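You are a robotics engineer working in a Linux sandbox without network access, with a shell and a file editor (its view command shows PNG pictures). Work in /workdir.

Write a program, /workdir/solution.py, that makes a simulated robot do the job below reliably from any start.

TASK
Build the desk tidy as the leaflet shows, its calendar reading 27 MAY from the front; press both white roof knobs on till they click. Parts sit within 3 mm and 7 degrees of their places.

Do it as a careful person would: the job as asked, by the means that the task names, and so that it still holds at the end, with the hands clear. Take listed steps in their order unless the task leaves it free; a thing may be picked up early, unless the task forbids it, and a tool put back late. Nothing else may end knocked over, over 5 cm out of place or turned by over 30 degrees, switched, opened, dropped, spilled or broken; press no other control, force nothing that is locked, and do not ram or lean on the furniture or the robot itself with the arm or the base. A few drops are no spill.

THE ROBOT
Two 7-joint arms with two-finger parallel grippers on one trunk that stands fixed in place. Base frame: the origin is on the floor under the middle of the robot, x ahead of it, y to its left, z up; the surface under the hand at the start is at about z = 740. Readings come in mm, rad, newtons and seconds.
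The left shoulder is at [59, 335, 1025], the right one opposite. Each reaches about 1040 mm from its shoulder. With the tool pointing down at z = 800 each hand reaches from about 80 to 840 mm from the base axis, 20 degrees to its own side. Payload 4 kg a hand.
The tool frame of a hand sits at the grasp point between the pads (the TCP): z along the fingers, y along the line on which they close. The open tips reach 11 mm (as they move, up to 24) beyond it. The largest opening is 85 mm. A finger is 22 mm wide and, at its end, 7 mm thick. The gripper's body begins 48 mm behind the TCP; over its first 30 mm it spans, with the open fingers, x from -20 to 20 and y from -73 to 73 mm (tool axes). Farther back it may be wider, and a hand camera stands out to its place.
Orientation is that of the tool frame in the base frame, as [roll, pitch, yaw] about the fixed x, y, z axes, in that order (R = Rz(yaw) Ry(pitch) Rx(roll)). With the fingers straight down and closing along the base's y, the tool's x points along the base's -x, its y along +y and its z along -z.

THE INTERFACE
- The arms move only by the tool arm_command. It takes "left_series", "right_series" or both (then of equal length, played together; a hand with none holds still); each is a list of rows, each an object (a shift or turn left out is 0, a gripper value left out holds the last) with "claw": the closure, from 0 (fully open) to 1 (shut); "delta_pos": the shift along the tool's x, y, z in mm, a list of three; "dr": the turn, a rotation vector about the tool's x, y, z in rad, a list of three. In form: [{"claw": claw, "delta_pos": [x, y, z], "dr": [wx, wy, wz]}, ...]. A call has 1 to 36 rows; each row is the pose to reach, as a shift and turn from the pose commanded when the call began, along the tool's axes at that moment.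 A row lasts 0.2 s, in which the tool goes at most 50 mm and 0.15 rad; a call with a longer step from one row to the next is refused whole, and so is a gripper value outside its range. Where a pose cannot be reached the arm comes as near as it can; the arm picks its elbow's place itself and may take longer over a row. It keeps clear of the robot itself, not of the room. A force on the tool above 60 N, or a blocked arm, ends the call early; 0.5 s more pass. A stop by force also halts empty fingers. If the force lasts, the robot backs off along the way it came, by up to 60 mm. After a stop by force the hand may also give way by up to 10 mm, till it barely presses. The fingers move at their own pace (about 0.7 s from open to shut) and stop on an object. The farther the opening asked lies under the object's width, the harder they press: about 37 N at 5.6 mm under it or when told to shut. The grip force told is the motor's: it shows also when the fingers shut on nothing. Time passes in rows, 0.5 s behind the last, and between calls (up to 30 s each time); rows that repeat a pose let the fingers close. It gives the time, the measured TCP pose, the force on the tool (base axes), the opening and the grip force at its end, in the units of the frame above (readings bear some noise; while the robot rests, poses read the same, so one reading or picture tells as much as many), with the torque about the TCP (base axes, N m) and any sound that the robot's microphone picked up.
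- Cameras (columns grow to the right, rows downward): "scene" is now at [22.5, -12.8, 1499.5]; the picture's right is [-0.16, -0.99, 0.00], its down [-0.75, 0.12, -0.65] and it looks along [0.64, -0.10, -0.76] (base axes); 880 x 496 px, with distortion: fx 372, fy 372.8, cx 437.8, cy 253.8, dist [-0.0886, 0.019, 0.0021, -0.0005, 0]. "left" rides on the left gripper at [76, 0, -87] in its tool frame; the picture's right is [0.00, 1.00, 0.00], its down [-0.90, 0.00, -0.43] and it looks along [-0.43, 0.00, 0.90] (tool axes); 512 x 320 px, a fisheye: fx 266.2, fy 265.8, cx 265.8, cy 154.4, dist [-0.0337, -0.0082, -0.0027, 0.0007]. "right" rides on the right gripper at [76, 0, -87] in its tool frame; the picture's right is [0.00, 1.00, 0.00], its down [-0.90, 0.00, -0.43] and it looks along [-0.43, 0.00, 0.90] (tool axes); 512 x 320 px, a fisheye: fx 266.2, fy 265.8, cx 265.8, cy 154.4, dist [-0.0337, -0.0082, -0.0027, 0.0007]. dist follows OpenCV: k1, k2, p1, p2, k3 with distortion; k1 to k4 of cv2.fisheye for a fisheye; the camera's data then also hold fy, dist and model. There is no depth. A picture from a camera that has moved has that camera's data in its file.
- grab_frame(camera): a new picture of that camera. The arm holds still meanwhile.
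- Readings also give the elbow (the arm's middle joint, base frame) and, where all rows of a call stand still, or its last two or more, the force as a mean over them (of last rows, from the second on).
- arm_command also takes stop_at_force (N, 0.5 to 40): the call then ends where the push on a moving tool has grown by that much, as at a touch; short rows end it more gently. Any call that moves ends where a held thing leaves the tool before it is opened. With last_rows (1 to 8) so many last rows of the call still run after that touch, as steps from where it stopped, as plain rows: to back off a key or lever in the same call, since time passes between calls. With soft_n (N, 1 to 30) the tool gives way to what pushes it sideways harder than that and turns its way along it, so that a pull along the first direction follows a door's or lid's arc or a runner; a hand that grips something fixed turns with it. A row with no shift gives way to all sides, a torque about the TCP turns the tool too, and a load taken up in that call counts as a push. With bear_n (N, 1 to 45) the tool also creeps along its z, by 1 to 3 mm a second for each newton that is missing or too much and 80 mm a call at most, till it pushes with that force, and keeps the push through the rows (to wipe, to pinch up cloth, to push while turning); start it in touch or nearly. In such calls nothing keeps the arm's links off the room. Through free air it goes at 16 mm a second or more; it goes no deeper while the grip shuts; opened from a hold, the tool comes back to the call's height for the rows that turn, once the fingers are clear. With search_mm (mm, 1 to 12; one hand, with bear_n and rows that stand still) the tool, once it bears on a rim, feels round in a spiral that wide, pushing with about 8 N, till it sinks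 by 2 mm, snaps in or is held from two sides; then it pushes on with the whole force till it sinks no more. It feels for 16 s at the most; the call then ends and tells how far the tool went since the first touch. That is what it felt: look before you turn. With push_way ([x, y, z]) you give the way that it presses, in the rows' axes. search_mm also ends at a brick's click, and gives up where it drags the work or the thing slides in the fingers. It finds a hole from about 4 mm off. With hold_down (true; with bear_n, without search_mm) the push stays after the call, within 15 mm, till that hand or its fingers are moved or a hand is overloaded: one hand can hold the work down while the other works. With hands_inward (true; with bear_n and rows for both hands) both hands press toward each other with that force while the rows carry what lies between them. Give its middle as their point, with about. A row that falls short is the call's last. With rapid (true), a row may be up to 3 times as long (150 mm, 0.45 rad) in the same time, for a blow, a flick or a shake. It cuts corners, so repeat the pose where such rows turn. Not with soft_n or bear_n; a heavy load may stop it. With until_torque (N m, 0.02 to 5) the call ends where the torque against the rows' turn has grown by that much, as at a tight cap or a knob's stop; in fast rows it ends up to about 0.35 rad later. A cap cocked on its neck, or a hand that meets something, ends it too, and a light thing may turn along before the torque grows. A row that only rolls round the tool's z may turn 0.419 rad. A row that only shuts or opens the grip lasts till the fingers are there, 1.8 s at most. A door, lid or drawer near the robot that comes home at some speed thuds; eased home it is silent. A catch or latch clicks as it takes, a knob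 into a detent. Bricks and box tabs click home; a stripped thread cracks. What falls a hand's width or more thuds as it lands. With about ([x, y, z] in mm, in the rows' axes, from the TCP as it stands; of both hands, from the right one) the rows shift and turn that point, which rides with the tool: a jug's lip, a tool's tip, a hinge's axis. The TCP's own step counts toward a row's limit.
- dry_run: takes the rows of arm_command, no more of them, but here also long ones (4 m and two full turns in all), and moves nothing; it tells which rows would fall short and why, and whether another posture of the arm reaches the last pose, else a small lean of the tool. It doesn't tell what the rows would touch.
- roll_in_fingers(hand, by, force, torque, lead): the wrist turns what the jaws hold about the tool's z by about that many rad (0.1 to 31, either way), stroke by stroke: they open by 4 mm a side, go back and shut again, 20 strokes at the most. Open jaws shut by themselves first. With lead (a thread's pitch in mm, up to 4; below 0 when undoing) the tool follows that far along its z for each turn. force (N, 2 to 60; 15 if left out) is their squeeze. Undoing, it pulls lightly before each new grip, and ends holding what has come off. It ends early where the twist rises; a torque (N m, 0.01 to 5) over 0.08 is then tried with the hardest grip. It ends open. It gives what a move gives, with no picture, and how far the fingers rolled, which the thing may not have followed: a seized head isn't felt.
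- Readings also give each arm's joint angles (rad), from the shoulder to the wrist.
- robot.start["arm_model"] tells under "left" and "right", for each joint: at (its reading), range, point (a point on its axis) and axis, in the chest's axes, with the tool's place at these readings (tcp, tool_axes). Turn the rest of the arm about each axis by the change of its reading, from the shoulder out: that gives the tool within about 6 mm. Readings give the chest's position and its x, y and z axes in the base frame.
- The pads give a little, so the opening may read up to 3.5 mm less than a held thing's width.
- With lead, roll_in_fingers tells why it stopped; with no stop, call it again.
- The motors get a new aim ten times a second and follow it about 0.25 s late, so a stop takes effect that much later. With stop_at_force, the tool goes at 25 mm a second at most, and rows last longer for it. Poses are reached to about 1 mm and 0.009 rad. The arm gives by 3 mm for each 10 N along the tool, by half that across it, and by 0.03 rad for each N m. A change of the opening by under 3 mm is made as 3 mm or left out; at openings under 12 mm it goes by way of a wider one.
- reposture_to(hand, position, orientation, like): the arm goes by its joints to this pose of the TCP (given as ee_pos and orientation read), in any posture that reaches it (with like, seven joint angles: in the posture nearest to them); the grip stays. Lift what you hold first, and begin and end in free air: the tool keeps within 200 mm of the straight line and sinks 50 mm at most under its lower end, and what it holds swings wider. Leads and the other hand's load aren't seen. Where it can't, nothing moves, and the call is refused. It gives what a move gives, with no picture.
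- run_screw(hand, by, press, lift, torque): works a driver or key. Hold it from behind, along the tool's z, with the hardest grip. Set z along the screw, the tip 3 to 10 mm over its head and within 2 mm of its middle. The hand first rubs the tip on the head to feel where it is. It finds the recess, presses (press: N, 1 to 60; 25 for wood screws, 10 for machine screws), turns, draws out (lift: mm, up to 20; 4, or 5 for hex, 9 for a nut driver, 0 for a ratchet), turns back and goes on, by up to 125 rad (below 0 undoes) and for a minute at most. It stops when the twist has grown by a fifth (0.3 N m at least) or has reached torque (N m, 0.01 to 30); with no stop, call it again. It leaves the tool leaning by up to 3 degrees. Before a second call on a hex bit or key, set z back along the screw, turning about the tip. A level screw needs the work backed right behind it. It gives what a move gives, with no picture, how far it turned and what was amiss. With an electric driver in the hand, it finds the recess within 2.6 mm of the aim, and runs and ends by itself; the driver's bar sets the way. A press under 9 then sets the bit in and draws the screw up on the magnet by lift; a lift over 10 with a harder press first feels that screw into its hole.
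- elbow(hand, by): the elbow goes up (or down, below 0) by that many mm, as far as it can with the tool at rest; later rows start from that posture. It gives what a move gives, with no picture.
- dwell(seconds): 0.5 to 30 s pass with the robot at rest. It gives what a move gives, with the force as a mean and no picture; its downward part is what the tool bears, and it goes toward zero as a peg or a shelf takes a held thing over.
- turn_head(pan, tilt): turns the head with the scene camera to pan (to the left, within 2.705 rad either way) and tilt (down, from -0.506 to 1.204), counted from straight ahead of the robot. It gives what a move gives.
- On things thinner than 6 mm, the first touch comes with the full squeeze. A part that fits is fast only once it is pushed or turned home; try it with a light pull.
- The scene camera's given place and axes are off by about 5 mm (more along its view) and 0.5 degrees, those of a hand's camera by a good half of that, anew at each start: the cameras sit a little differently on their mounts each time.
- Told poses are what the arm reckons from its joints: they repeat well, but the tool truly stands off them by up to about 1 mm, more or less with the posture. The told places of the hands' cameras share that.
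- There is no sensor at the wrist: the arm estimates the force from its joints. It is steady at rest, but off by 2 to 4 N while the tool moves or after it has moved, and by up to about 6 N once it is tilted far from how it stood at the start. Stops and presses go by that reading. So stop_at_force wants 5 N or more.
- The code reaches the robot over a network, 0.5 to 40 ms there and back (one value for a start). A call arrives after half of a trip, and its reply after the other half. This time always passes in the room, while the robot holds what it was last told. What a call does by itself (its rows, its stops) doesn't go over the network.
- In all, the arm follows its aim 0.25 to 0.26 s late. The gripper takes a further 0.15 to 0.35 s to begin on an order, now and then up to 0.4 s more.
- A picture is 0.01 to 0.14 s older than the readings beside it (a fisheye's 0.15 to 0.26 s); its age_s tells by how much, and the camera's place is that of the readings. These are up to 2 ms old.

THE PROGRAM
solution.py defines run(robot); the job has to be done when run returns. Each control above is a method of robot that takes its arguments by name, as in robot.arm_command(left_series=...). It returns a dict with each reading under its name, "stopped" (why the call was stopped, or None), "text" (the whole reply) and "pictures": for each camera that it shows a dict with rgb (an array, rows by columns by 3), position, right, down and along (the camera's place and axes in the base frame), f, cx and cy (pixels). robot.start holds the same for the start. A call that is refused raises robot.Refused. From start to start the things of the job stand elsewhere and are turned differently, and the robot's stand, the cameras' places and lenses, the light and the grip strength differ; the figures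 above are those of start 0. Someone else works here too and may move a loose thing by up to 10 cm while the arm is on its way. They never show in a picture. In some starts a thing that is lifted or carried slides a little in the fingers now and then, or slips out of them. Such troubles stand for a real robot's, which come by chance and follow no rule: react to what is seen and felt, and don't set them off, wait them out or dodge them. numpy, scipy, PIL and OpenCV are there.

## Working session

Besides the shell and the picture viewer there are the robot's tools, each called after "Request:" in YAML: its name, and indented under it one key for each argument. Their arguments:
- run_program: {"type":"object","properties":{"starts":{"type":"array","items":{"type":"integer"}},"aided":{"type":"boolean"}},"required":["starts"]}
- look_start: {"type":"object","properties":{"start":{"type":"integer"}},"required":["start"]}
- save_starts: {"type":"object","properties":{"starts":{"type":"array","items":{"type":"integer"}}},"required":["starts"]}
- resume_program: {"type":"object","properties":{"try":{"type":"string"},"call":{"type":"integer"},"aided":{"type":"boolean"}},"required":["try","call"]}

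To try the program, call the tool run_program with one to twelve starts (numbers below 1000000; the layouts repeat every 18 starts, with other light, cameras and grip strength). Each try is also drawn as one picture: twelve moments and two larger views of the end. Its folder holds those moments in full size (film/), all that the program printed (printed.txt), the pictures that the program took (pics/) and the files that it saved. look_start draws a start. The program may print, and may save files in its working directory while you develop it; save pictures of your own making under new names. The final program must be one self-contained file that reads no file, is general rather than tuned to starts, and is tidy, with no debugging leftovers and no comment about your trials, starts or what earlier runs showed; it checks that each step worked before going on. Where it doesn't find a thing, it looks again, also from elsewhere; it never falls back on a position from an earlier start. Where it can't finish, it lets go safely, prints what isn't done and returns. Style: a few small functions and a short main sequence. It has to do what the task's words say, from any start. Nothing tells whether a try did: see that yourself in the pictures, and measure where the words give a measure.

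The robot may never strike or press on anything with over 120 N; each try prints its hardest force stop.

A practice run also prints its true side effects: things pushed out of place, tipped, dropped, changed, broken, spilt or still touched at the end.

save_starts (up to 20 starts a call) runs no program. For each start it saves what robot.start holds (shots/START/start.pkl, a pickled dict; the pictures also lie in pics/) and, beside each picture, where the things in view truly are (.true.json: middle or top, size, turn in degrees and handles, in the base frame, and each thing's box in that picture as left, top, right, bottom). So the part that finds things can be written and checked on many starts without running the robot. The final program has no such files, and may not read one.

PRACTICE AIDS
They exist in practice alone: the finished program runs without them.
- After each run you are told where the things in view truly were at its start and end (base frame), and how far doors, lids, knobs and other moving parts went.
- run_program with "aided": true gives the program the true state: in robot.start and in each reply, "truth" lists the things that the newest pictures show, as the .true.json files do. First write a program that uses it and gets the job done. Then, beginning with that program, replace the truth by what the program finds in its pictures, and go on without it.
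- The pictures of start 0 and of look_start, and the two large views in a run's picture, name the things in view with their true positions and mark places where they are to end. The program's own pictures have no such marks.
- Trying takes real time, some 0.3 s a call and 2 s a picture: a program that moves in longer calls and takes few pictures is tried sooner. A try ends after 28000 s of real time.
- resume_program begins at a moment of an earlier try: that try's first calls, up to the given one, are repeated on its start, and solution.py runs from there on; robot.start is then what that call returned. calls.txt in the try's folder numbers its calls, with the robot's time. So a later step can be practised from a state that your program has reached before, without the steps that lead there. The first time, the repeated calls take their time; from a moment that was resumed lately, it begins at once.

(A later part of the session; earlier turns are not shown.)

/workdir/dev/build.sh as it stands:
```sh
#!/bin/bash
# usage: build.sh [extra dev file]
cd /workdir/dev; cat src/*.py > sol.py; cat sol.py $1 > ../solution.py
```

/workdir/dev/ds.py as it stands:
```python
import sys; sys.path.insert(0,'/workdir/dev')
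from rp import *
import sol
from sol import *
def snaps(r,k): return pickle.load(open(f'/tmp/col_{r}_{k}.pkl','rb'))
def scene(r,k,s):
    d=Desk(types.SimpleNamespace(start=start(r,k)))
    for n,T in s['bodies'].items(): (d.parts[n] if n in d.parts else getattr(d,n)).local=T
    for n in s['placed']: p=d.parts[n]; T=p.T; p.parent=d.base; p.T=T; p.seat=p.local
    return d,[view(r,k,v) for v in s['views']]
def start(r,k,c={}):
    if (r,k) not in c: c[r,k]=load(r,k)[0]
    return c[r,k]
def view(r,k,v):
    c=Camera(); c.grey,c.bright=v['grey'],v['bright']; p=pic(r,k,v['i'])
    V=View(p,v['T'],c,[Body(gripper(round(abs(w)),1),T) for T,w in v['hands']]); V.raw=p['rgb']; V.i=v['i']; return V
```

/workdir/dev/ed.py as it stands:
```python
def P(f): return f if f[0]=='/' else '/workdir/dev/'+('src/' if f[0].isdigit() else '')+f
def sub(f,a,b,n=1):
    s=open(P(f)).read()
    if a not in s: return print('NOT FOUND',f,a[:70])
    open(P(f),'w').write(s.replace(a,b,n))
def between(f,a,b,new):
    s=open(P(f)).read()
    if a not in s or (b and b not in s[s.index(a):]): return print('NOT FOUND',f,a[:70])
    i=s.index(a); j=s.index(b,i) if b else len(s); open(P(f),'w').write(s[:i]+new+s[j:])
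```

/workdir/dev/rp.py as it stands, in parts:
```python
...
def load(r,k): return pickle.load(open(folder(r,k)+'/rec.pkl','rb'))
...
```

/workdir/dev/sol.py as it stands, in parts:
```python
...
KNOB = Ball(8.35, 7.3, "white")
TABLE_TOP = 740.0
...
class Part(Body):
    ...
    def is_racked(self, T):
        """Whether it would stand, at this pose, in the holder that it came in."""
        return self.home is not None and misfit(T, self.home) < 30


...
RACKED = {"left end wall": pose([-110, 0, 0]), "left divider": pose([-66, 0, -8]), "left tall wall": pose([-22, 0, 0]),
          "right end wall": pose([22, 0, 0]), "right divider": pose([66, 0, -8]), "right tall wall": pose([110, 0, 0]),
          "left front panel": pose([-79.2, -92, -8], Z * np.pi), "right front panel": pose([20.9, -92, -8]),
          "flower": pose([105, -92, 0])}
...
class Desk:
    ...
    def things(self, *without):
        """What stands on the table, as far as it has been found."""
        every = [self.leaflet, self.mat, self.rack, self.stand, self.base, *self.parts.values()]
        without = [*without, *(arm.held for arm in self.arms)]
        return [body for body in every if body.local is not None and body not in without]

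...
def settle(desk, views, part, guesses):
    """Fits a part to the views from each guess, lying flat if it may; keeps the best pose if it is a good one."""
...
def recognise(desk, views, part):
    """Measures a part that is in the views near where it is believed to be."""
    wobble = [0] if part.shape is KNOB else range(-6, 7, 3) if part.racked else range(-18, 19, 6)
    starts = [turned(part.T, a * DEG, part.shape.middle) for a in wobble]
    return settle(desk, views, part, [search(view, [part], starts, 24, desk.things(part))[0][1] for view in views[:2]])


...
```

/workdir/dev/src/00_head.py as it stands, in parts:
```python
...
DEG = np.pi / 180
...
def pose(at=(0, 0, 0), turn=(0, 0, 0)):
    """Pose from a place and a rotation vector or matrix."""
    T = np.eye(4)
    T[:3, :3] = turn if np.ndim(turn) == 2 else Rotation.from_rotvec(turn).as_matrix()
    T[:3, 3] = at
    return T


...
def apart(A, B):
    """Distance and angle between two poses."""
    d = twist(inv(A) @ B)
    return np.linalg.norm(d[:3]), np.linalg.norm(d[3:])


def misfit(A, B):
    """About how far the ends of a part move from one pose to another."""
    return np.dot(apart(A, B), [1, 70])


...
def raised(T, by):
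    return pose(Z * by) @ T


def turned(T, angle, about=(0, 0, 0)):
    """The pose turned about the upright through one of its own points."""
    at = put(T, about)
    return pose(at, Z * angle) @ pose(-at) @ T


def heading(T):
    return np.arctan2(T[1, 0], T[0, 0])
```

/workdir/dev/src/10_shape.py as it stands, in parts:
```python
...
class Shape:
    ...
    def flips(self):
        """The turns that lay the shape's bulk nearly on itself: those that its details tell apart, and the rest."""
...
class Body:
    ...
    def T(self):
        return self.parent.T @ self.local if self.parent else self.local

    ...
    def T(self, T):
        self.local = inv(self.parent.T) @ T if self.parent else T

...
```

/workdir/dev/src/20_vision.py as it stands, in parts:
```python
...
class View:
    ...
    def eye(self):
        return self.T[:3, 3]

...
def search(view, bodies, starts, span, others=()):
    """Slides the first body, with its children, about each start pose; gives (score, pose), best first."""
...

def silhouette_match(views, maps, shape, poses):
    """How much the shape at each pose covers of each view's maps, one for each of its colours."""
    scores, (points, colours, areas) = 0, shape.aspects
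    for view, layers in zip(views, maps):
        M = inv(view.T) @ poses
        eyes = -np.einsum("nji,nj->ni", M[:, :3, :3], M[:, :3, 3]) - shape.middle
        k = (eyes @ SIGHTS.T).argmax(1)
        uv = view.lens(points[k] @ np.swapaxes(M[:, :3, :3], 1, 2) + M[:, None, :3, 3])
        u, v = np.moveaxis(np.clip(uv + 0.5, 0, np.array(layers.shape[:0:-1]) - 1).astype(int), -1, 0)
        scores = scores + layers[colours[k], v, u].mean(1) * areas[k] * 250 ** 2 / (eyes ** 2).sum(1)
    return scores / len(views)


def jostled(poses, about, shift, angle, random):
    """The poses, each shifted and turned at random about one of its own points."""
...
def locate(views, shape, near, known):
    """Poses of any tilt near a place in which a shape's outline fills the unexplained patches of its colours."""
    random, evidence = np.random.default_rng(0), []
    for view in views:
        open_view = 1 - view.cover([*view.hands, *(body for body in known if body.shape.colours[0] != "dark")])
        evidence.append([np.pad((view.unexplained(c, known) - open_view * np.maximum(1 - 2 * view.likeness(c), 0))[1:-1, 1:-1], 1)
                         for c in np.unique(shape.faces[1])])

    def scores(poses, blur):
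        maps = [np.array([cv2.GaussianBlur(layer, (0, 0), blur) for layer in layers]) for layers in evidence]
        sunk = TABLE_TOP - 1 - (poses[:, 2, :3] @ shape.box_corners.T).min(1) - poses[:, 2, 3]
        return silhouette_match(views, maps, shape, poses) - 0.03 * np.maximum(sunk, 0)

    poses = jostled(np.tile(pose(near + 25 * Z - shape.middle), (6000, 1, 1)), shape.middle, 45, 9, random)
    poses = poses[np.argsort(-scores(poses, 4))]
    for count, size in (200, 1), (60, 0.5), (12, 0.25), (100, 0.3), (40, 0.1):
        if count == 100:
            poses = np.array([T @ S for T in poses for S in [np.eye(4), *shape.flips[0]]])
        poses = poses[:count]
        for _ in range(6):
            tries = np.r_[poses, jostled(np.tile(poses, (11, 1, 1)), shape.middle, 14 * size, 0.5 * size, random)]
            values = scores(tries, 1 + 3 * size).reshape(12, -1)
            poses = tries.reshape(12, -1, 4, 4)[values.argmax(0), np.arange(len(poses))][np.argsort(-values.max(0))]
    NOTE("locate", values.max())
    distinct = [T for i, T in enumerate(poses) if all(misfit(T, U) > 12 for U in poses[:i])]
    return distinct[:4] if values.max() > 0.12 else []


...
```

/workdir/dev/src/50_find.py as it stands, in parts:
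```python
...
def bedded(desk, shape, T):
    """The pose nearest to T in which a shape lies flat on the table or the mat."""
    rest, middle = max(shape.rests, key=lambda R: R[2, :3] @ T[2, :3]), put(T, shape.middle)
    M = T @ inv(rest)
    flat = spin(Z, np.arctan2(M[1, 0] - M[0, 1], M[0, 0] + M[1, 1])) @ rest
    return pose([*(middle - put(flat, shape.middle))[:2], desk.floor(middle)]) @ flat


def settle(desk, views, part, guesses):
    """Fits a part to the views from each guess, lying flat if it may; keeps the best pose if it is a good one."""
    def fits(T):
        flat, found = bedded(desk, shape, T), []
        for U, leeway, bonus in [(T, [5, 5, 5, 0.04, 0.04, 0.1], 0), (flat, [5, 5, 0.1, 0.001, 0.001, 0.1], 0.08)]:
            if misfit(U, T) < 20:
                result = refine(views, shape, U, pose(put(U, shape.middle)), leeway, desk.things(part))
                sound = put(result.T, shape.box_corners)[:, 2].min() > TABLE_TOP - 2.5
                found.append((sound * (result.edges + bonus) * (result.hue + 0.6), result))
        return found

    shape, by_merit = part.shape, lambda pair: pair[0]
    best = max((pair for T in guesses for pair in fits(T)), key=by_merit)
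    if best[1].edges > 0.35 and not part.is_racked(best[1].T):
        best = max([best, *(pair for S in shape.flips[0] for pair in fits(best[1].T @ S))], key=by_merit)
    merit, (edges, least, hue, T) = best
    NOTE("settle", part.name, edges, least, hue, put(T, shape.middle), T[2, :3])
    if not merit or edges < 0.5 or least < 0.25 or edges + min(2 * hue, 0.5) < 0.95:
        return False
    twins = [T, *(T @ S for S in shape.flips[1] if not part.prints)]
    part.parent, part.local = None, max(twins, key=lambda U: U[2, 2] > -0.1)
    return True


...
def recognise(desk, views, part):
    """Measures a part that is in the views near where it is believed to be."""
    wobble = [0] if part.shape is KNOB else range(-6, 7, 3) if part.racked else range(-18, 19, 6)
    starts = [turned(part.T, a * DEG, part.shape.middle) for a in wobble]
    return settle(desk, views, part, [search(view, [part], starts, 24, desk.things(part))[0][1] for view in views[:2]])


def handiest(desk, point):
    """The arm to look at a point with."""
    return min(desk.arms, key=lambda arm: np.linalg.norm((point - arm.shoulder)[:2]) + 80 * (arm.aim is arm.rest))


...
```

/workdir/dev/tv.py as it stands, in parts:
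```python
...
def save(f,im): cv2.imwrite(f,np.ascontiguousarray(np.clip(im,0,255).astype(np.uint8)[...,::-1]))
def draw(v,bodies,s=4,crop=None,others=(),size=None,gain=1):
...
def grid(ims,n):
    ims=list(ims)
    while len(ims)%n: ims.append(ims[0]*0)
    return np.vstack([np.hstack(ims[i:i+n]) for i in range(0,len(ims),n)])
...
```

```bash
cd /workdir/dev; cat > t20.py <<'E'
from ds import *
import time
mode=sys.argv[1]; rng=np.random.default_rng(1); L=[]
sol.NOTE=lambda *w: L.append(w)
for k in map(int,sys.argv[2:]):
    S=snaps(14,k); out=[]
    for j,s in enumerate(S):
        if s['kind']=='examine' or len(s['views'])!=(2 if mode=='rec' else 3): continue
        if s['kind']=='unsettled' and mode!='rec': continue
        n=s['names'][0]
        if n not in s['bodies']: continue
        d,vs=scene(14,k,s); p=d.parts[n]; T=p.T; L.clear(); t=time.time()
        if n in RACKED or n=='back wall': p.home=T if T[2,2]>.9 else None
        if mode=='rec':
            p.T=pose([*rng.uniform(-8,8,2),0])@turned(T,(rng.uniform(-4,4) if p.home is not None else rng.uniform(-10,10)+(90*rng.integers(4) if n=='drawer' else 0))*DEG,p.shape.middle)
            ok=recognise(d,vs,p)
        else:
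            c=p.middle; p.local=None
            g=locate(vs,p.shape,np.r_[c[:2]+rng.uniform(-20,20,2),760],d.things(p)); ok=bool(g) and settle(d,vs,p,g)
        e=min(misfit(T@W,p.T) if p.shape is not KNOB else apart(T,p.T)[0] for W in [np.eye(4),*p.shape.flips[1]]) if ok else -1
        w=[x for x in L if x[0]=='settle']; lo=[x[1] for x in L if x[0]=='locate']
        if not ok or e>2.5 or w[-1][2]<.65 or s['kind']=='unsettled' or (lo and lo[0]<.3): print(k,s['views'][0]['i'],s['kind'][:3],n,ok,'e %.1f'%e,np.round(lo,2),np.round(w[-1][2:5],2) if w else '',w[-1][5].round() if w else '','%.1fs'%(time.time()-t),flush=True)
        else: out.append(time.time()-t)
    print(k,'fine',len(out),'t %.1f'%np.mean(out or [0]),flush=True)
E
export OMP_NUM_THREADS=1; (python3 t20.py rec 3 1 5 0 > /tmp/o1.txt 2>&1 &); python3 t20.py rec 9 7 2 > /tmp/o2.txt 2>&1; sleep 15; cat /tmp/o1.txt /tmp/o2.txt | cut -c1-110
```

```text
3 519 set green bar True e 4.4 [] [0.89 0.83 0.7 ] [ 556. -418.  746.] 0.3s
3 570 set blue bar True e 4.4 [] [0.79 0.6  0.78] [428.  62. 746.] 0.2s
3 1062 set left knob True e 3.3 [] [0.62 0.48 0.81] [ 438. -147.  747.] 0.2s
3 1255 uns left knob False e -1.0 [] [0.21 0.2  0.37] [400. 186. 747.] 0.2s
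3 1263 uns left knob False e -1.0 [] [0.14 0.12 0.01] [ 466. -255.  748.] 0.1s
3 1273 uns left knob True e 4.8 [] [0.96 0.92 0.2 ] [408. 193. 747.] 0.2s
3 1282 uns left knob True e 5.2 [] [0.85 0.72 0.24] [408. 193. 747.] 0.2s
3 1294 uns left knob False e -1.0 [] [0.21 0.1  0.04] [ 223. -104.  747.] 0.2s
3 1315 uns left knob False e -1.0 [] [0.   0.   0.31] [ 567. -174.  753.] 0.2s
3 1331 uns left knob False e -1.0 [] [0.15 0.1  0.  ] [ 751. -275.  753.] 0.2s
3 1347 uns left knob False e -1.0 [] [0.37 0.2  0.45] [829. 344. 747.] 0.2s
3 1355 uns left knob False e -1.0 [] [0.26 0.2  0.17] [984. 348. 747.] 0.2s
3 1367 uns left knob False e -1.0 [] [0.29 0.28 0.17] [984. 352. 747.] 0.1s
3 1376 uns left knob False e -1.0 [] [0.2  0.18 0.1 ] [928. 355. 747.] 0.2s
3 fine 24 t 0.3
1 432 set drawer True e 242.9 [] [0.88 0.8  0.77] [ 752. -424.  758.] 1.0s
1 585 set green bar True e 3.3 [] [0.94 0.94 0.79] [ 543. -147.  746.] 0.2s
1 677 set white bar True e 6.5 [] [0.82 0.8  0.61] [ 859. -222.  746.] 0.2s
1 703 uns white bar True e 1.7 [] [0.92 0.92 0.24] [383. 244. 746.] 0.2s
1 710 uns white bar False e -1.0 [] [0.07 0.07 0.  ] [ 884. -204.  746.] 0.2s
1 720 set white bar True e 3.1 [] [0.88 0.78 0.27] [383. 244. 746.] 0.2s
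1 745 set white bar True e 3.9 [] [0.91 0.87 0.4 ] [ 383. -237.  746.] 0.2s
1 771 uns white bar True e 1.5 [] [0.85 0.8  0.22] [383. 244. 746.] 0.2s
1 779 uns white bar False e -1.0 [] [0.04 0.   0.  ] [ 372. -243.  746.] 0.2s
1 798 uns white bar True e 2.4 [] [0.86 0.82 0.18] [384. 244. 746.] 0.2s
1 805 uns white bar False e -1.0 [] [0.03 0.   0.  ] [ 414. -249.  746.] 0.2s
1 815 uns white bar True e 7.8 [] [0.93 0.9  0.24] [384. 245. 746.] 0.2s
1 824 set white bar True e 4.9 [] [0.89 0.89 0.27] [384. 245. 746.] 0.2s
1 835 uns white bar True e 4.6 [] [0.94 0.9  0.27] [384. 244. 746.] 0.2s
1 842 uns white bar False e -1.0 [] [0.05 0.   0.  ] [ 408. -249.  746.] 0.2s
1 852 uns white bar True e 6.0 [] [0.9  0.85 0.18] [384. 245. 746.] 0.2s
1 872 uns white bar True e 6.3 [] [0.93 0.87 0.25] [383. 244. 746.] 0.2s
1 879 uns white bar False e -1.0 [] [0.02 0.   0.  ] [ 408. -243.  746.] 0.3s
1 889 uns white bar True e 7.2 [] [0.96 0.95 0.21] [383. 244. 746.] 0.2s
1 909 set white bar True e 10.4 [] [0.88 0.82 0.26] [384. 244. 746.] 0.2s
1 922 uns white bar False e -1.0 [] [0.04 0.   0.  ] [ 369. -240.  746.] 0.2s
1 932 uns white bar True e 9.1 [] [0.94 0.91 0.23] [384. 244. 746.] 0.2s
1 941 set white bar True e 3.6 [] [0.9  0.9  0.28] [384. 245. 746.] 0.2s
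1 952 uns white bar True e 7.3 [] [0.76 0.72 0.22] [381. 241. 746.] 0.2s
1 959 uns white bar False e -1.0 [] [0.04 0.02 0.01] [ 415. -243.  746.] 0.3s
1 969 uns white bar True e 6.0 [] [0.89 0.86 0.19] [383. 244. 746.] 0.2s
1 978 set white bar True e 3.4 [] [0.9  0.9  0.27] [384. 245. 746.] 0.2s
1 989 uns white bar True e 3.1 [] [0.91 0.89 0.23] [384. 244. 746.] 0.2s
1 996 uns white bar False e -1.0 [] [0.03 0.   0.  ] [ 412. -248.  746.] 0.2s
1 1006 uns white bar True e 6.1 [] [0.94 0.94 0.21] [384. 245. 746.] 0.2s
1 1014 uns white bar False e -1.0 [] [0.3  0.29 0.02] [172.  76. 746.] 0.2s
1 1023 uns white bar True e 13.3 [] [0.89 0.89 0.28] [384. 245. 746.] 0.2s
1 1038 uns white bar False e -1.0 [] [0.2  0.17 0.  ] [ 175. -220.  746.] 0.2s
1 1047 uns white bar False e -1.0 [] [0.25 0.22 0.2 ] [ 511. -483.  746.] 0.2s
1 1059 uns white bar False e -1.0 [] [0.14 0.06 0.19] [ 632. -397.  752.] 0.2s
1 1068 uns white bar True e 23.0 [] [0.51 0.51 0.29] [ 746. -104.  753.] 0.2s
1 1074 uns white bar False e -1.0 [] [0.09 0.03 0.26] [ 536. -347.  752.] 0.2s
1 1084 uns white bar False e -1.0 [] [0.16 0.02 0.1 ] [ 162. -116.  746.] 0.2s
1 1095 uns white bar False e -1.0 [] [0.33 0.31 0.11] [808. 270. 750.] 0.2s
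1 1106 uns white bar False e -1.0 [] [0.38 0.38 0.  ] [ 891. -152.  746.] 0.2s
1 1112 uns white bar False e -1.0 [] [0.35 0.33 0.  ] [ 899. -152.  746.] 0.2s
1 1122 uns white bar False e -1.0 [] [0.18 0.13 0.1 ] [223. 320. 746.] 0.2s
1 1136 uns white bar False e -1.0 [] [0.05 0.04 0.  ] [937. 348. 746.] 0.2s
1 1149 uns white bar False e -1.0 [] [0.21 0.15 0.16] [ 742. -134.  746.] 0.2s
1 1155 uns white bar False e -1.0 [] [0.05 0.03 0.01] [ 860. -301.  746.] 0.2s
1 1165 set white bar True e 2.6 [] [0.6  0.6  0.85] [749. 239. 752.] 0.2s
1 1179 set white bar True e 11.3 [] [0.57 0.56 0.75] [747. 227. 746.] 0.2s
1 fine 16 t 0.3
5 256 set left front panel True e 3.1 [] [0.6  0.58 0.64] [593. 300. 781.] 0.2s
5 422 set drawer True e 243.5 [] [0.97 0.96 0.87] [ 544. -582.  752.] 1.1s
5 525 set green bar True e 15.6 [] [0.93 0.93 0.87] [ 341. -507.  746.] 0.2s
5 549 set green bar True e 3.1 [] [0.94 0.94 0.84] [ 435. -233.  746.] 0.2s
5 599 set blue bar True e 4.1 [] [0.9  0.89 0.9 ] [ 872. -293.  746.] 0.2s
5 fine 9 t 0.3
9 37 set back wall True e 3.0 [] [0.83 0.81 0.96] [661.  -5. 782.] 0.4s
9 283 set right front panel True e 4.9 [] [0.79 0.67 0.54] [571. 301. 778.] 0.2s
9 753 set cream cube True e 3.5 [] [0.76 0.74 0.7 ] [444. 232. 758.] 0.4s
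9 772 uns cream cube False e -1.0 [] [0.07 0.04 0.  ] [455. 258. 758.] 0.2s
9 853 uns roof False e -1.0 [] [0.36 0.26 0.05] [ 704. -201.  757.] 0.3s
9 fine 28 t 0.3
7 133 set right tall wall True e 4.3 [] [0.85 0.83 0.93] [648. 293. 798.] 0.2s
7 337 set left divider True e 8.3 [] [0.86 0.84 0.72] [573. 448. 779.] 0.2s
7 416 set drawer True e 224.2 [] [0.53 0.53 0.47] [ 573. -203.  758.] 1.0s
7 425 set drawer True e 243.0 [] [0.96 0.96 0.78] [ 566. -213.  758.] 1.0s
7 526 set green bar True e 9.2 [] [0.85 0.8  0.59] [ 500. -469.  746.] 0.2s
7 fine 8 t 0.2
2 292 uns right front panel True e 3.3 [] [0.62 0.33 0.32] [588. 248. 777.] 0.2s
2 301 uns right front panel False e -1.0 [] [0.7  0.56 0.  ] [589. 260. 743.] 0.4s
2 307 uns right front panel False e -1.0 [] [0.25 0.25 0.  ] [578. 229. 748.] 0.2s
2 fine 6 t 0.2
```

```bash
cd /workdir/dev; grep -n "NAMES *=" -A4 t10.py | cut -c1-700; python3 - <<'E'
from rp import *
rec=load(14,7)[1]
print(rec[416][2]['truth'][:3])
E
```

```text
5:NAMES={'desk tidy base':'base','tidy back wall':'back wall','little drawer':'drawer','calendar shelf':'shelf','green month bar':'green bar','blue month bar':'blue bar','white month bar':'white bar','pink date cube':'pink cube','cream date cube':'cream cube'}
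6-if __name__=='__main__':
7-  ims=[]
8-  for k in KS:
9-    t0=time.time(); D=data(k); d=Desk(R(k)); v=mk(D['scene'][0],d.head); v.own=[a.bodies(a.rest)[0] for a in d.arms]
[{'name': 'desk tidy base', 'centre': [394.0, 68.0, 746.0], 'size': [260.0, 92.0, 13.0], 'yaw': -97.0, 'tilt': 0, 'foot_top_z': [740.0, 753.0]}, {'name': 'tidy back wall', 'centre': [418.0, 65.0, 784.0], 'size': [247.0, 6.0, 78.0], 'yaw': -97.0, 'tilt': 0, 'foot_top_z': [745.0, 823.0]}, {'name': 'tall inner wall', 'centre': [398.0, 106.0, 799.0], 'size': [12.0, 76.0, 108.0], 'yaw': -97.0, 'tilt': 0, 'foot_top_z': [745.0, 853.0]}]
```

```bash
cd /workdir/dev; python3 - <<'E'
from ed import *
between('50_find.py','''    starts = [turned(part.T, a * DEG, part.shape.middle) for a in wobble]''','''

def handiest''','''    flips = [S for S in part.shape.flips[0] if S[2, 2] > 0 and not part.racked]
    starts = [turned(part.T @ S, a * DEG, part.shape.middle) for S in [np.eye(4), *flips] for a in wobble]
    return settle(desk, views, part, [search(view, [part], starts, 24, desk.things(part))[0][1] for view in views[:2]])
''')
sub('50_find.py','edges < 0.5 or least < 0.25 or edges + min(2 * hue, 0.5) < 0.95','least < 0.25 or edges + min(2 * hue, 0.5) < 1.05')
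between('t20.py','        e=min(misfit','        w=[x','''        e=err(k,s['views'][0]['i'],p) if ok else (-1,0)
''')
sub('t20.py',"if not ok or e>2.5 or w[-1][2]<.65 or s['kind']=='unsettled' or (lo and lo[0]<.3)","if not ok or e[0]>2.5 or e[1]>3 or w[-1][2]<.62 or (lo and lo[0]<.3)")
sub('t20.py',"'e %.1f'%e","'e %.1f %.0f'%e")
sub('t20.py',"        if s['kind']=='unsettled' and mode!='rec': continue","        if (s['kind']=='unsettled' and (k!=2 or mode!='rec')) or (k==1 and s['views'][0]['i']>730): continue")
open('ds.py','a').write('''
def err(k,i,p,r=14,c={}):
    if (r,k) not in c: c[r,k]=[x[2] if isinstance(x[2],str) else x[2].get('truth') for x in load(r,k)[1]]
    ts=[t for t in c[r,k][i] if np.abs(np.sort(t['size'])-np.sort(p.shape.size)).max()<3]
    if not ts: return 0,0
    t=min(ts,key=lambda t:np.linalg.norm(t['centre']-p.middle)); per=90 if 'cube' in p.name else 180 if len(p.shape.flips[1]) else 360
    a=abs((heading(p.T)/DEG-t['yaw']+per/2)%per-per/2)*(not t['tilt'] and p.T[2,2]>.9)
    return np.linalg.norm(t['centre']-p.middle),min(a,abs(a-180)) if 'tall' in p.name or 'panel' in p.name else a
''')
E
./build.sh; export OMP_NUM_THREADS=1; (for m in rec loc; do python3 t20.py $m 3 5 0; done > /tmp/o1.txt 2>&1 &); for m in rec loc; do python3 t20.py $m 9 7 2 1; done > /tmp/o2.txt 2>&1; sleep 5; cat /tmp/o1.txt /tmp/o2.txt | cut -c1-110
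```

```text
3 376 set right divider True e 3.8 1 [] [0.73 0.67 0.75] [581. 329. 783.] 0.2s
3 696 set cream cube True e 430.9 3 [] [0.89 0.86 0.9 ] [ 566. -333.  764.] 0.2s
3 721 set cream cube True e 357.9 45 [] [0.74 0.7  0.67] [ 432. -248.  758.] 0.2s
3 746 set cream cube True e 356.9 1 [] [0.93 0.87 0.84] [ 432. -247.  758.] 0.2s
3 773 set cream cube True e 358.9 45 [] [0.92 0.89 0.82] [ 434. -250.  758.] 0.2s
3 800 set cream cube True e 357.1 0 [] [0.94 0.88 0.78] [ 432. -247.  758.] 0.2s
3 827 set cream cube True e 358.4 44 [] [0.86 0.82 0.87] [ 434. -249.  758.] 0.2s
3 854 set cream cube True e 356.8 0 [] [0.93 0.87 0.85] [ 432. -247.  758.] 0.2s
3 881 set cream cube True e 358.6 45 [] [0.84 0.75 0.79] [ 434. -249.  758.] 0.2s
3 fine 18 t 0.3
5 256 set left front panel True e 2.2 0 [] [0.6  0.58 0.64] [593. 300. 781.] 0.2s
5 377 set right divider True e 4.6 1 [] [0.74 0.74 0.6 ] [708. 172. 783.] 0.2s
5 fine 12 t 0.3
0 fine 5 t 0.4
3 43 set back wall False e -1.0 0 [2.] [0.32 0.21 0.28] [759.  54. 948.] 0.9s
3 93 set left tall wall False e -1.0 0 [0.94] [0.39 0.35 0.73] [566. 416. 806.] 1.2s
3 135 set right tall wall False e -1.0 0 [1.2] [0.4  0.32 0.89] [593. 281. 813.] 1.2s
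3 255 set left front panel False e -1.0 0 [1.22] [0.5  0.29 0.71] [465. 457. 779.] 1.0s
3 382 set right divider True e 3.9 0 [1.31] [0.71 0.65 0.76] [581. 329. 783.] 1.4s
3 427 set drawer False e -1.0 0 [10.13] [0.13 0.08 0.29] [690. -66. 897.] 1.1s
3 475 set shelf False e -1.0 0 [3490.64] [0.08 0.   0.42] [ 492. -303.  931.] 0.8s
3 576 set blue bar False e -1.0 0 [4.72] [0.2  0.   0.08] [487.  69. 901.] 0.8s
3 624 set white bar False e -1.0 0 [24.15] [0.15 0.   0.15] [ 303. -227.  884.] 0.8s
3 702 set cream cube False e -1.0 0 [22.03] [0.08 0.   0.  ] [ 648. -315.  934.] 1.1s
3 727 set cream cube False e -1.0 0 [21.13] [0.1 0.  0. ] [ 517. -169.  870.] 0.8s
3 754 set cream cube False e -1.0 0 [29.85] [0.04 0.   0.  ] [ 426. -189.  927.] 0.7s
3 779 set cream cube False e -1.0 0 [21.12] [0.06 0.   0.55] [ 513. -232.  924.] 0.7s
3 808 set cream cube False e -1.0 0 [15.93] [0.06 0.   0.  ] [ 426. -187.  919.] 0.7s
3 833 set cream cube False e -1.0 0 [19.88] [0.17 0.12 0.87] [ 503. -333.  869.] 0.7s
3 862 set cream cube False e -1.0 0 [22928.12] [0.04 0.   0.  ] [ 422. -210.  949.] 0.7s
3 955 set roof False e -1.0 0 [25.53] [0.11 0.   0.23] [ 763. -136.  924.] 0.7s
/workdir/dev/sol.py:246: RuntimeWarning: invalid value encountered in sqrt
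  return ring(k * eye, eye, self.radius * np.sqrt(1 - k), 40)
3 1068 set left knob False e -1.0 0 [122.9] [0.08 0.   0.  ] [469. -84. 888.] 0.7s
3 1206 set left knob False e -1.0 0 [125.75] [0.03 0.   0.  ] [ 543. -234.  898.] 0.8s
3 fine 7 t 1.1
5 43 set back wall False e -1.0 0 [3.12] [0.35 0.29 0.43] [ 750. -130.  945.] 1.0s
5 140 set right tall wall True e 7.8 1 [1.29] [0.69 0.65 0.85] [715. 131. 806.] 1.2s
5 182 set left end wall False e -1.0 0 [1.43] [0.39 0.16 0.69] [676. 345. 797.] 1.4s
5 220 set right end wall True e 4.5 1 [1.46] [0.67 0.58 0.84] [701. 215. 788.] 1.4s
5 344 set left divider True e 3.4 0 [1.22] [0.65 0.6  0.6 ] [687. 302. 782.] 1.0s
5 383 set right divider False e -1.0 0 [1.85] [0.11 0.   0.  ] [723. 146. 934.] 0.9s
5 430 set drawer False e -1.0 0 [75177.05] [0.09 0.   0.23] [ 549. -616.  911.] 1.0s
5 482 set shelf False e -1.0 0 [1677508.55] [0.1  0.08 0.66] [ 739. -594.  901.] 1.0s
5 fine 5 t 1.0
0 43 set back wall False e -1.0 0 [38.86] [0.3  0.25 0.41] [ 786. -157.  894.] 1.0s
0 102 set left tall wall False e -1.0 0 [0.76] [0.51 0.44 0.69] [735. 291. 801.] 1.2s
0 140 set right tall wall True e 8.6 0 [1.13] [0.65 0.48 0.88] [762. 168. 807.] 1.4s
0 fine 2 t 1.6
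9 728 set cream cube True e 431.3 1 [] [0.97 0.94 0.87] [ 513. -395.  763.] 0.3s
9 753 set cream cube True e 225.1 0 [] [0.76 0.74 0.7 ] [444. 232. 758.] 0.3s
9 782 set cream cube True e 107.9 16 [] [0.77 0.71 0.54] [455.  83. 758.] 0.2s
9 fine 28 t 0.3
7 fine 13 t 0.4
2 292 uns right front panel True e 2.5 0 [] [0.62 0.34 0.32] [588. 248. 777.] 0.2s
2 301 uns right front panel False e -1.0 0 [] [0.71 0.5  0.  ] [588. 251. 743.] 0.4s
2 307 uns right front panel False e -1.0 0 [] [0.23 0.19 0.  ] [578. 223. 748.] 0.3s
2 fine 6 t 0.2
1 37 set back wall True e 2.7 1 [] [0.88 0.88 0.98] [667. -61. 785.] 0.4s
1 631 set blue bar True e 2.5 1 [] [0.95 0.94 0.86] [ 439. -179.  748.] 0.2s
1 fine 15 t 0.4
9 43 set back wall False e -1.0 0 [1.71] [0.25 0.14 0.45] [726.  45. 922.] 1.1s
9 122 set right tall wall True e 5.7 0 [1.46] [0.6  0.51 0.88] [669. 221. 804.] 1.2s
9 247 set left front panel True e 4.1 0 [1.41] [0.58 0.56 0.77] [565. 400. 783.] 1.1s
9 340 set left divider True e 4.1 0 [1.27] [0.64 0.59 0.67] [658. 394. 783.] 1.0s
9 379 set right divider True e 4.3 0 [1.37] [0.6  0.49 0.6 ] [666. 262. 783.] 1.3s
9 419 set drawer False e -1.0 0 [8.3] [0.15 0.   0.17] [453. -98. 948.] 1.1s
9 465 set shelf False e -1.0 0 [658579.31] [0.23 0.1  0.51] [ 793. -202.  933.] 0.9s
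9 479 set shelf False e -1.0 0 [72608.16] [0.09 0.   0.39] [ 852. -238.  992.] 0.8s
9 603 set blue bar False e -1.0 0 [29080.3] [0. 0. 0.] [504.  17. 880.] 0.7s
9 651 set white bar False e -1.0 0 [12.] [0.24 0.06 0.05] [ 615. -227.  892.] 0.7s
9 734 set cream cube False e -1.0 0 [25.54] [0. 0. 0.] [ 601. -416.  922.] 0.7s
9 761 set cream cube False e -1.0 0 [14.49] [0.15 0.05 0.07] [444. 112. 851.] 0.7s
9 836 set roof False e -1.0 0 [48.17] [0.14 0.11 0.04] [ 692. -166.  896.] 0.8s
9 876 set roof False e -1.0 0 [85509.86] [0.13 0.   0.  ] [ 190. -198.  851.] 0.7s
9 909 set roof False e -1.0 0 [246798.04] [0.08 0.   0.  ] [ 197. -197.  852.] 0.7s
9 933 set roof False e -1.0 0 [254.64] [0.19 0.05 0.46] [ 196. -201.  860.] 0.8s
9 957 set roof False e -1.0 0 [73507.31] [0.09 0.02 0.31] [ 184. -198.  847.] 0.8s
9 981 set roof False e -1.0 0 [252.84] [0.22 0.06 0.46] [ 194. -193.  858.] 0.8s
9 1005 set roof False e -1.0 0 [262325.67] [0.1  0.09 0.36] [ 192. -198.  848.] 0.8s
9 1029 set roof False e -1.0 0 [125670.44] [0.21 0.04 0.5 ] [ 194. -200.  859.] 0.8s
9 1044 set roof False e -1.0 0 [5.71] [0.19 0.   0.34] [ 308. -124.  943.] 0.8s
9 fine 8 t 1.2
7 43 set back wall False e -1.0 0 [2.56] [0.41 0.4  0.3 ] [735.  48. 964.] 0.9s
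7 139 set right tall wall True e 6.3 0 [1.23] [0.66 0.63 0.87] [648. 293. 804.] 1.2s
7 260 set left front panel True e 3.8 0 [1.23] [0.66 0.61 0.85] [485. 420. 783.] 0.9s
7 298 set right front panel True e 6.2 0 [1.28] [0.58 0.52 0.57] [531. 324. 779.] 1.1s
7 431 set drawer False e -1.0 0 [7.24] [0.09 0.   0.  ] [ 573. -317.  940.] 1.0s
7 fine 6 t 1.2
2 44 set back wall False e -1.0 0 [3.67] [0.34 0.   0.28] [781. -58. 944.] 0.9s
2 95 set left tall wall False e -1.0 0 [0.76] [0.23 0.22 0.65] [685. 286. 796.] 1.3s
2 137 set right tall wall True e 8.6 0 [1.34] [0.66 0.5  0.87] [677. 157. 807.] 1.3s
2 259 set left front panel False e -1.0 0 [0.7] [0.13 0.03 0.41] [596. 350. 789.] 1.0s
2 fine 2 t 1.3
1 43 set back wall False e -1.0 0 [6.71] [0.49 0.38 0.37] [690.  16. 948.] 1.0s
1 93 set left tall wall False e -1.0 0 [0.68] [0.3  0.2  0.81] [602. 285. 801.] 1.2s
1 138 set right tall wall True e 7.1 0 [1.35] [0.73 0.62 0.88] [599. 155. 805.] 1.3s
1 315 set right front panel True e 4.0 1 [1.37] [0.63 0.54 0.58] [508. 243. 783.] 0.9s
1 398 set right divider True e 4.3 1 [1.42] [0.65 0.59 0.63] [600. 197. 783.] 1.3s
1 438 set drawer False e -1.0 0 [25840.] [0.21 0.05 0.28] [ 828. -432.  913.] 1.0s
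1 467 set drawer False e -1.0 0 [3.8] [0.09 0.   0.  ] [365. 266. 916.] 1.0s
1 513 set shelf False e -1.0 0 [128635.23] [0.13 0.09 0.17] [ 426. -371.  874.] 0.8s
1 537 set shelf False e -1.0 0 [56667.59] [0.24 0.   0.28] [ 436. -379.  948.] 0.8s
1 637 set blue bar False e -1.0 0 [8.25] [0.19 0.08 0.08] [ 420. -123.  896.] 0.7s
1 683 set white bar False e -1.0 0 [3.23] [0.15 0.   0.09] [ 817. -290.  910.] 0.7s
1 726 set white bar False e -1.0 0 [44.] [0.17 0.   0.07] [387. 186. 881.] 0.7s
1 fine 5 t 1.1
```

```bash
cd /workdir/dev; python3 - <<'E'
from ed import *
f='20_vision.py'
sub(f,'def silhouette_match(views, maps, shape, poses):','def silhouette_match(views, maps, shape, poses, near):')
sub(f,'''        scores = scores + layers[colours[k], v, u].mean(1) * areas[k] * 250 ** 2 / (eyes ** 2).sum(1)
''','''        scale = np.minimum(((view.eye - near) ** 2).sum() / (eyes ** 2).sum(1), 1.6)
        scores = scores + layers[colours[k], v, u].mean(1) * areas[k] * scale
''')
between(f,'        sunk = TABLE_TOP','    poses = jostled(np.tile(pose(near','''        lowest = (poses[:, 2, :3] @ shape.box_corners.T).min(1) + poses[:, 2, 3] - TABLE_TOP
        return silhouette_match(views, maps, shape, poses, near) - 0.03 * np.maximum(abs(lowest - 54) - 55, 0)

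''')
f='50_find.py'
between(f,'        flat, found = bedded','                result = refine','''        racked, found = part.is_racked(T), []
        firm, lean = (raised(T, part.home[2, 3] - T[2, 3]), 0.04) if racked else (bedded(desk, shape, T), 0.001)
        for U, leeway, bonus in (T, [5, 5, 5, 0.04, 0.04, 0.1], 0), (firm, [5, 5, 0.1, lean, lean, 0.1], 0.08):
            if misfit(U, T) < 20:
''')
sub(f,'lying flat if it may','resting firmly if it may')
sub('ds.py',"if not ts: return 0,0","ts=[t for t in ts if np.linalg.norm(t['centre']-p.middle)<100]\n    if not ts: return 0,0")
sub('t20.py',"or (k==1 and s['views'][0]['i']>730)","or s['views'][0]['i']>{1:690,9:880,3:740}.get(k,1e9)")
E
./build.sh; export OMP_NUM_THREADS=1; (for m in loc; do python3 t20.py $m 3 5 0; done > /tmp/o1.txt 2>&1 &); for m in loc; do python3 t20.py $m 9 7 1; done > /tmp/o2.txt 2>&1; sleep 5; cat /tmp/o1.txt /tmp/o2.txt | cut -c1-100
```

```text
3 43 set back wall False e -1.0 0 [1.] [0.26 0.17 0.76] [725.  82. 786.] 1.3s
3 93 set left tall wall False e -1.0 0 [1.07] [0.46 0.22 0.84] [567. 415. 798.] 1.6s
3 135 set right tall wall False e -1.0 0 [1.13] [0.36 0.32 0.9 ] [591. 285. 798.] 1.3s
3 382 set right divider True e 3.9 0 [1.02] [0.71 0.65 0.76] [581. 329. 783.] 1.4s
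3 475 set shelf False e -1.0 0 [1.46] [0.42 0.   0.82] [ 502. -429.  870.] 1.0s
3 576 set blue bar True e 2.8 0 [0.86] [0.89 0.83 0.79] [430.  63. 749.] 0.8s
3 624 set white bar False e -1.0 0 [1.34] [0.18 0.   0.54] [ 300. -154.  845.] 0.7s
3 702 set cream cube False e -1.0 0 [1.55] [0.17 0.   0.93] [ 623. -422.  855.] 0.8s
3 fine 9 t 1.3
5 43 set back wall False e -1.0 0 [0.94] [0.33 0.25 0.79] [745. -98. 795.] 1.1s
5 100 set left tall wall False e -1.0 0 [0.87] [0.41 0.26 0.61] [694. 257. 810.] 1.2s
5 262 set left front panel True e 3.5 0 [0.94] [0.62 0.46 0.65] [594. 300. 782.] 1.1s
5 344 set left divider True e 3.4 0 [0.99] [0.65 0.6  0.6 ] [687. 302. 782.] 1.3s
5 383 set right divider True e 4.4 1 [0.81] [0.72 0.67 0.6 ] [708. 172. 783.] 1.4s
5 430 set drawer False e -1.0 0 [1.1] [0.1 0.  0.7] [ 604. -647.  863.] 1.0s
5 482 set shelf False e -1.0 0 [2.94] [0.12 0.   0.9 ] [ 722. -675.  835.] 0.9s
5 fine 6 t 1.2
0 43 set back wall False e -1.0 0 [0.91] [0.23 0.16 0.52] [759. -41. 880.] 1.1s
0 102 set left tall wall False e -1.0 0 [0.79] [0.26 0.18 0.55] [732. 293. 810.] 1.2s
0 140 set right tall wall False e -1.0 0 [1.1] [0.35 0.23 0.82] [762. 174. 798.] 1.3s
0 fine 2 t 1.5
9 43 set back wall False e -1.0 0 [1.01] [0.44 0.39 0.95] [660.  -4. 787.] 1.5s
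9 379 set right divider True e 5.1 0 [0.96] [0.57 0.47 0.7 ] [667. 257. 779.] 1.0s
9 465 set shelf False e -1.0 0 [2.22] [0.09 0.06 0.84] [ 930. -225.  884.] 1.1s
9 479 set shelf False e -1.0 0 [2.54] [0.22 0.1  0.81] [ 952. -251.  862.] 0.9s
9 734 set cream cube False e -1.0 0 [1.38] [0.17 0.   0.87] [ 581. -487.  857.] 1.0s
9 761 set cream cube False e -1.0 0 [0.68] [0.06 0.   0.59] [476. 329. 880.] 0.9s
9 fine 15 t 1.3
7 43 set back wall False e -1.0 0 [1.05] [0.28 0.19 0.86] [692.  45. 782.] 1.2s
7 139 set right tall wall False e -1.0 0 [1.27] [0.48 0.33 0.87] [648. 295. 800.] 1.3s
7 fine 9 t 1.4
1 93 set left tall wall False e -1.0 0 [0.67] [0.55 0.37 0.79] [604. 282. 800.] 1.3s
1 398 set right divider True e 5.6 1 [1.11] [0.55 0.5  0.67] [600. 190. 779.] 1.0s
1 683 set white bar False e -1.0 0 [0.79] [0. 0. 0.] [ 720. -323.  857.] 0.7s
1 fine 13 t 1.4
```

```bash
cd /workdir/dev; cat > /tmp/d3.py <<'E'
import sys; sys.path.insert(0,'/workdir/dev')
from ds import *
from tv import draw,grid,save
ims=[]
for k,i in ((3,382),(5,383)):
    s=[s for s in snaps(14,k) if s['views'][0]['i']==i][0]; d,vs=scene(14,k,s); p=d.parts[s['names'][0]]
    t=[t for t in load(14,k)[1][i][2]['truth'] if 'divider' in t['name'] or 'rack' in t['name']]; print([(x['name'],x['centre'],x['tilt']) for x in t],p.middle,d.rack.T[:3,3])
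    for v in vs: ims.append(draw(v,[p],3,size=(420,400),gain=2,others=d.things(p)))
save('/tmp/a.png',grid(ims,3))
E
rm -f /tmp/a.png; python3 /tmp/d3.py
```

```text
[('pen divider', [581.0, 329.0, 779.0], 0), ('pen divider', [540.0, 148.0, 788.0], 0)] [580.94 329.08 782.91] [569.54 398.31 752.05]
[('pen divider', [709.0, 171.0, 779.0], 0), ('pen divider', [481.0, 74.0, 788.0], 0)] [708.09 172.43 783.08] [696.19 238.1  752.04]
```

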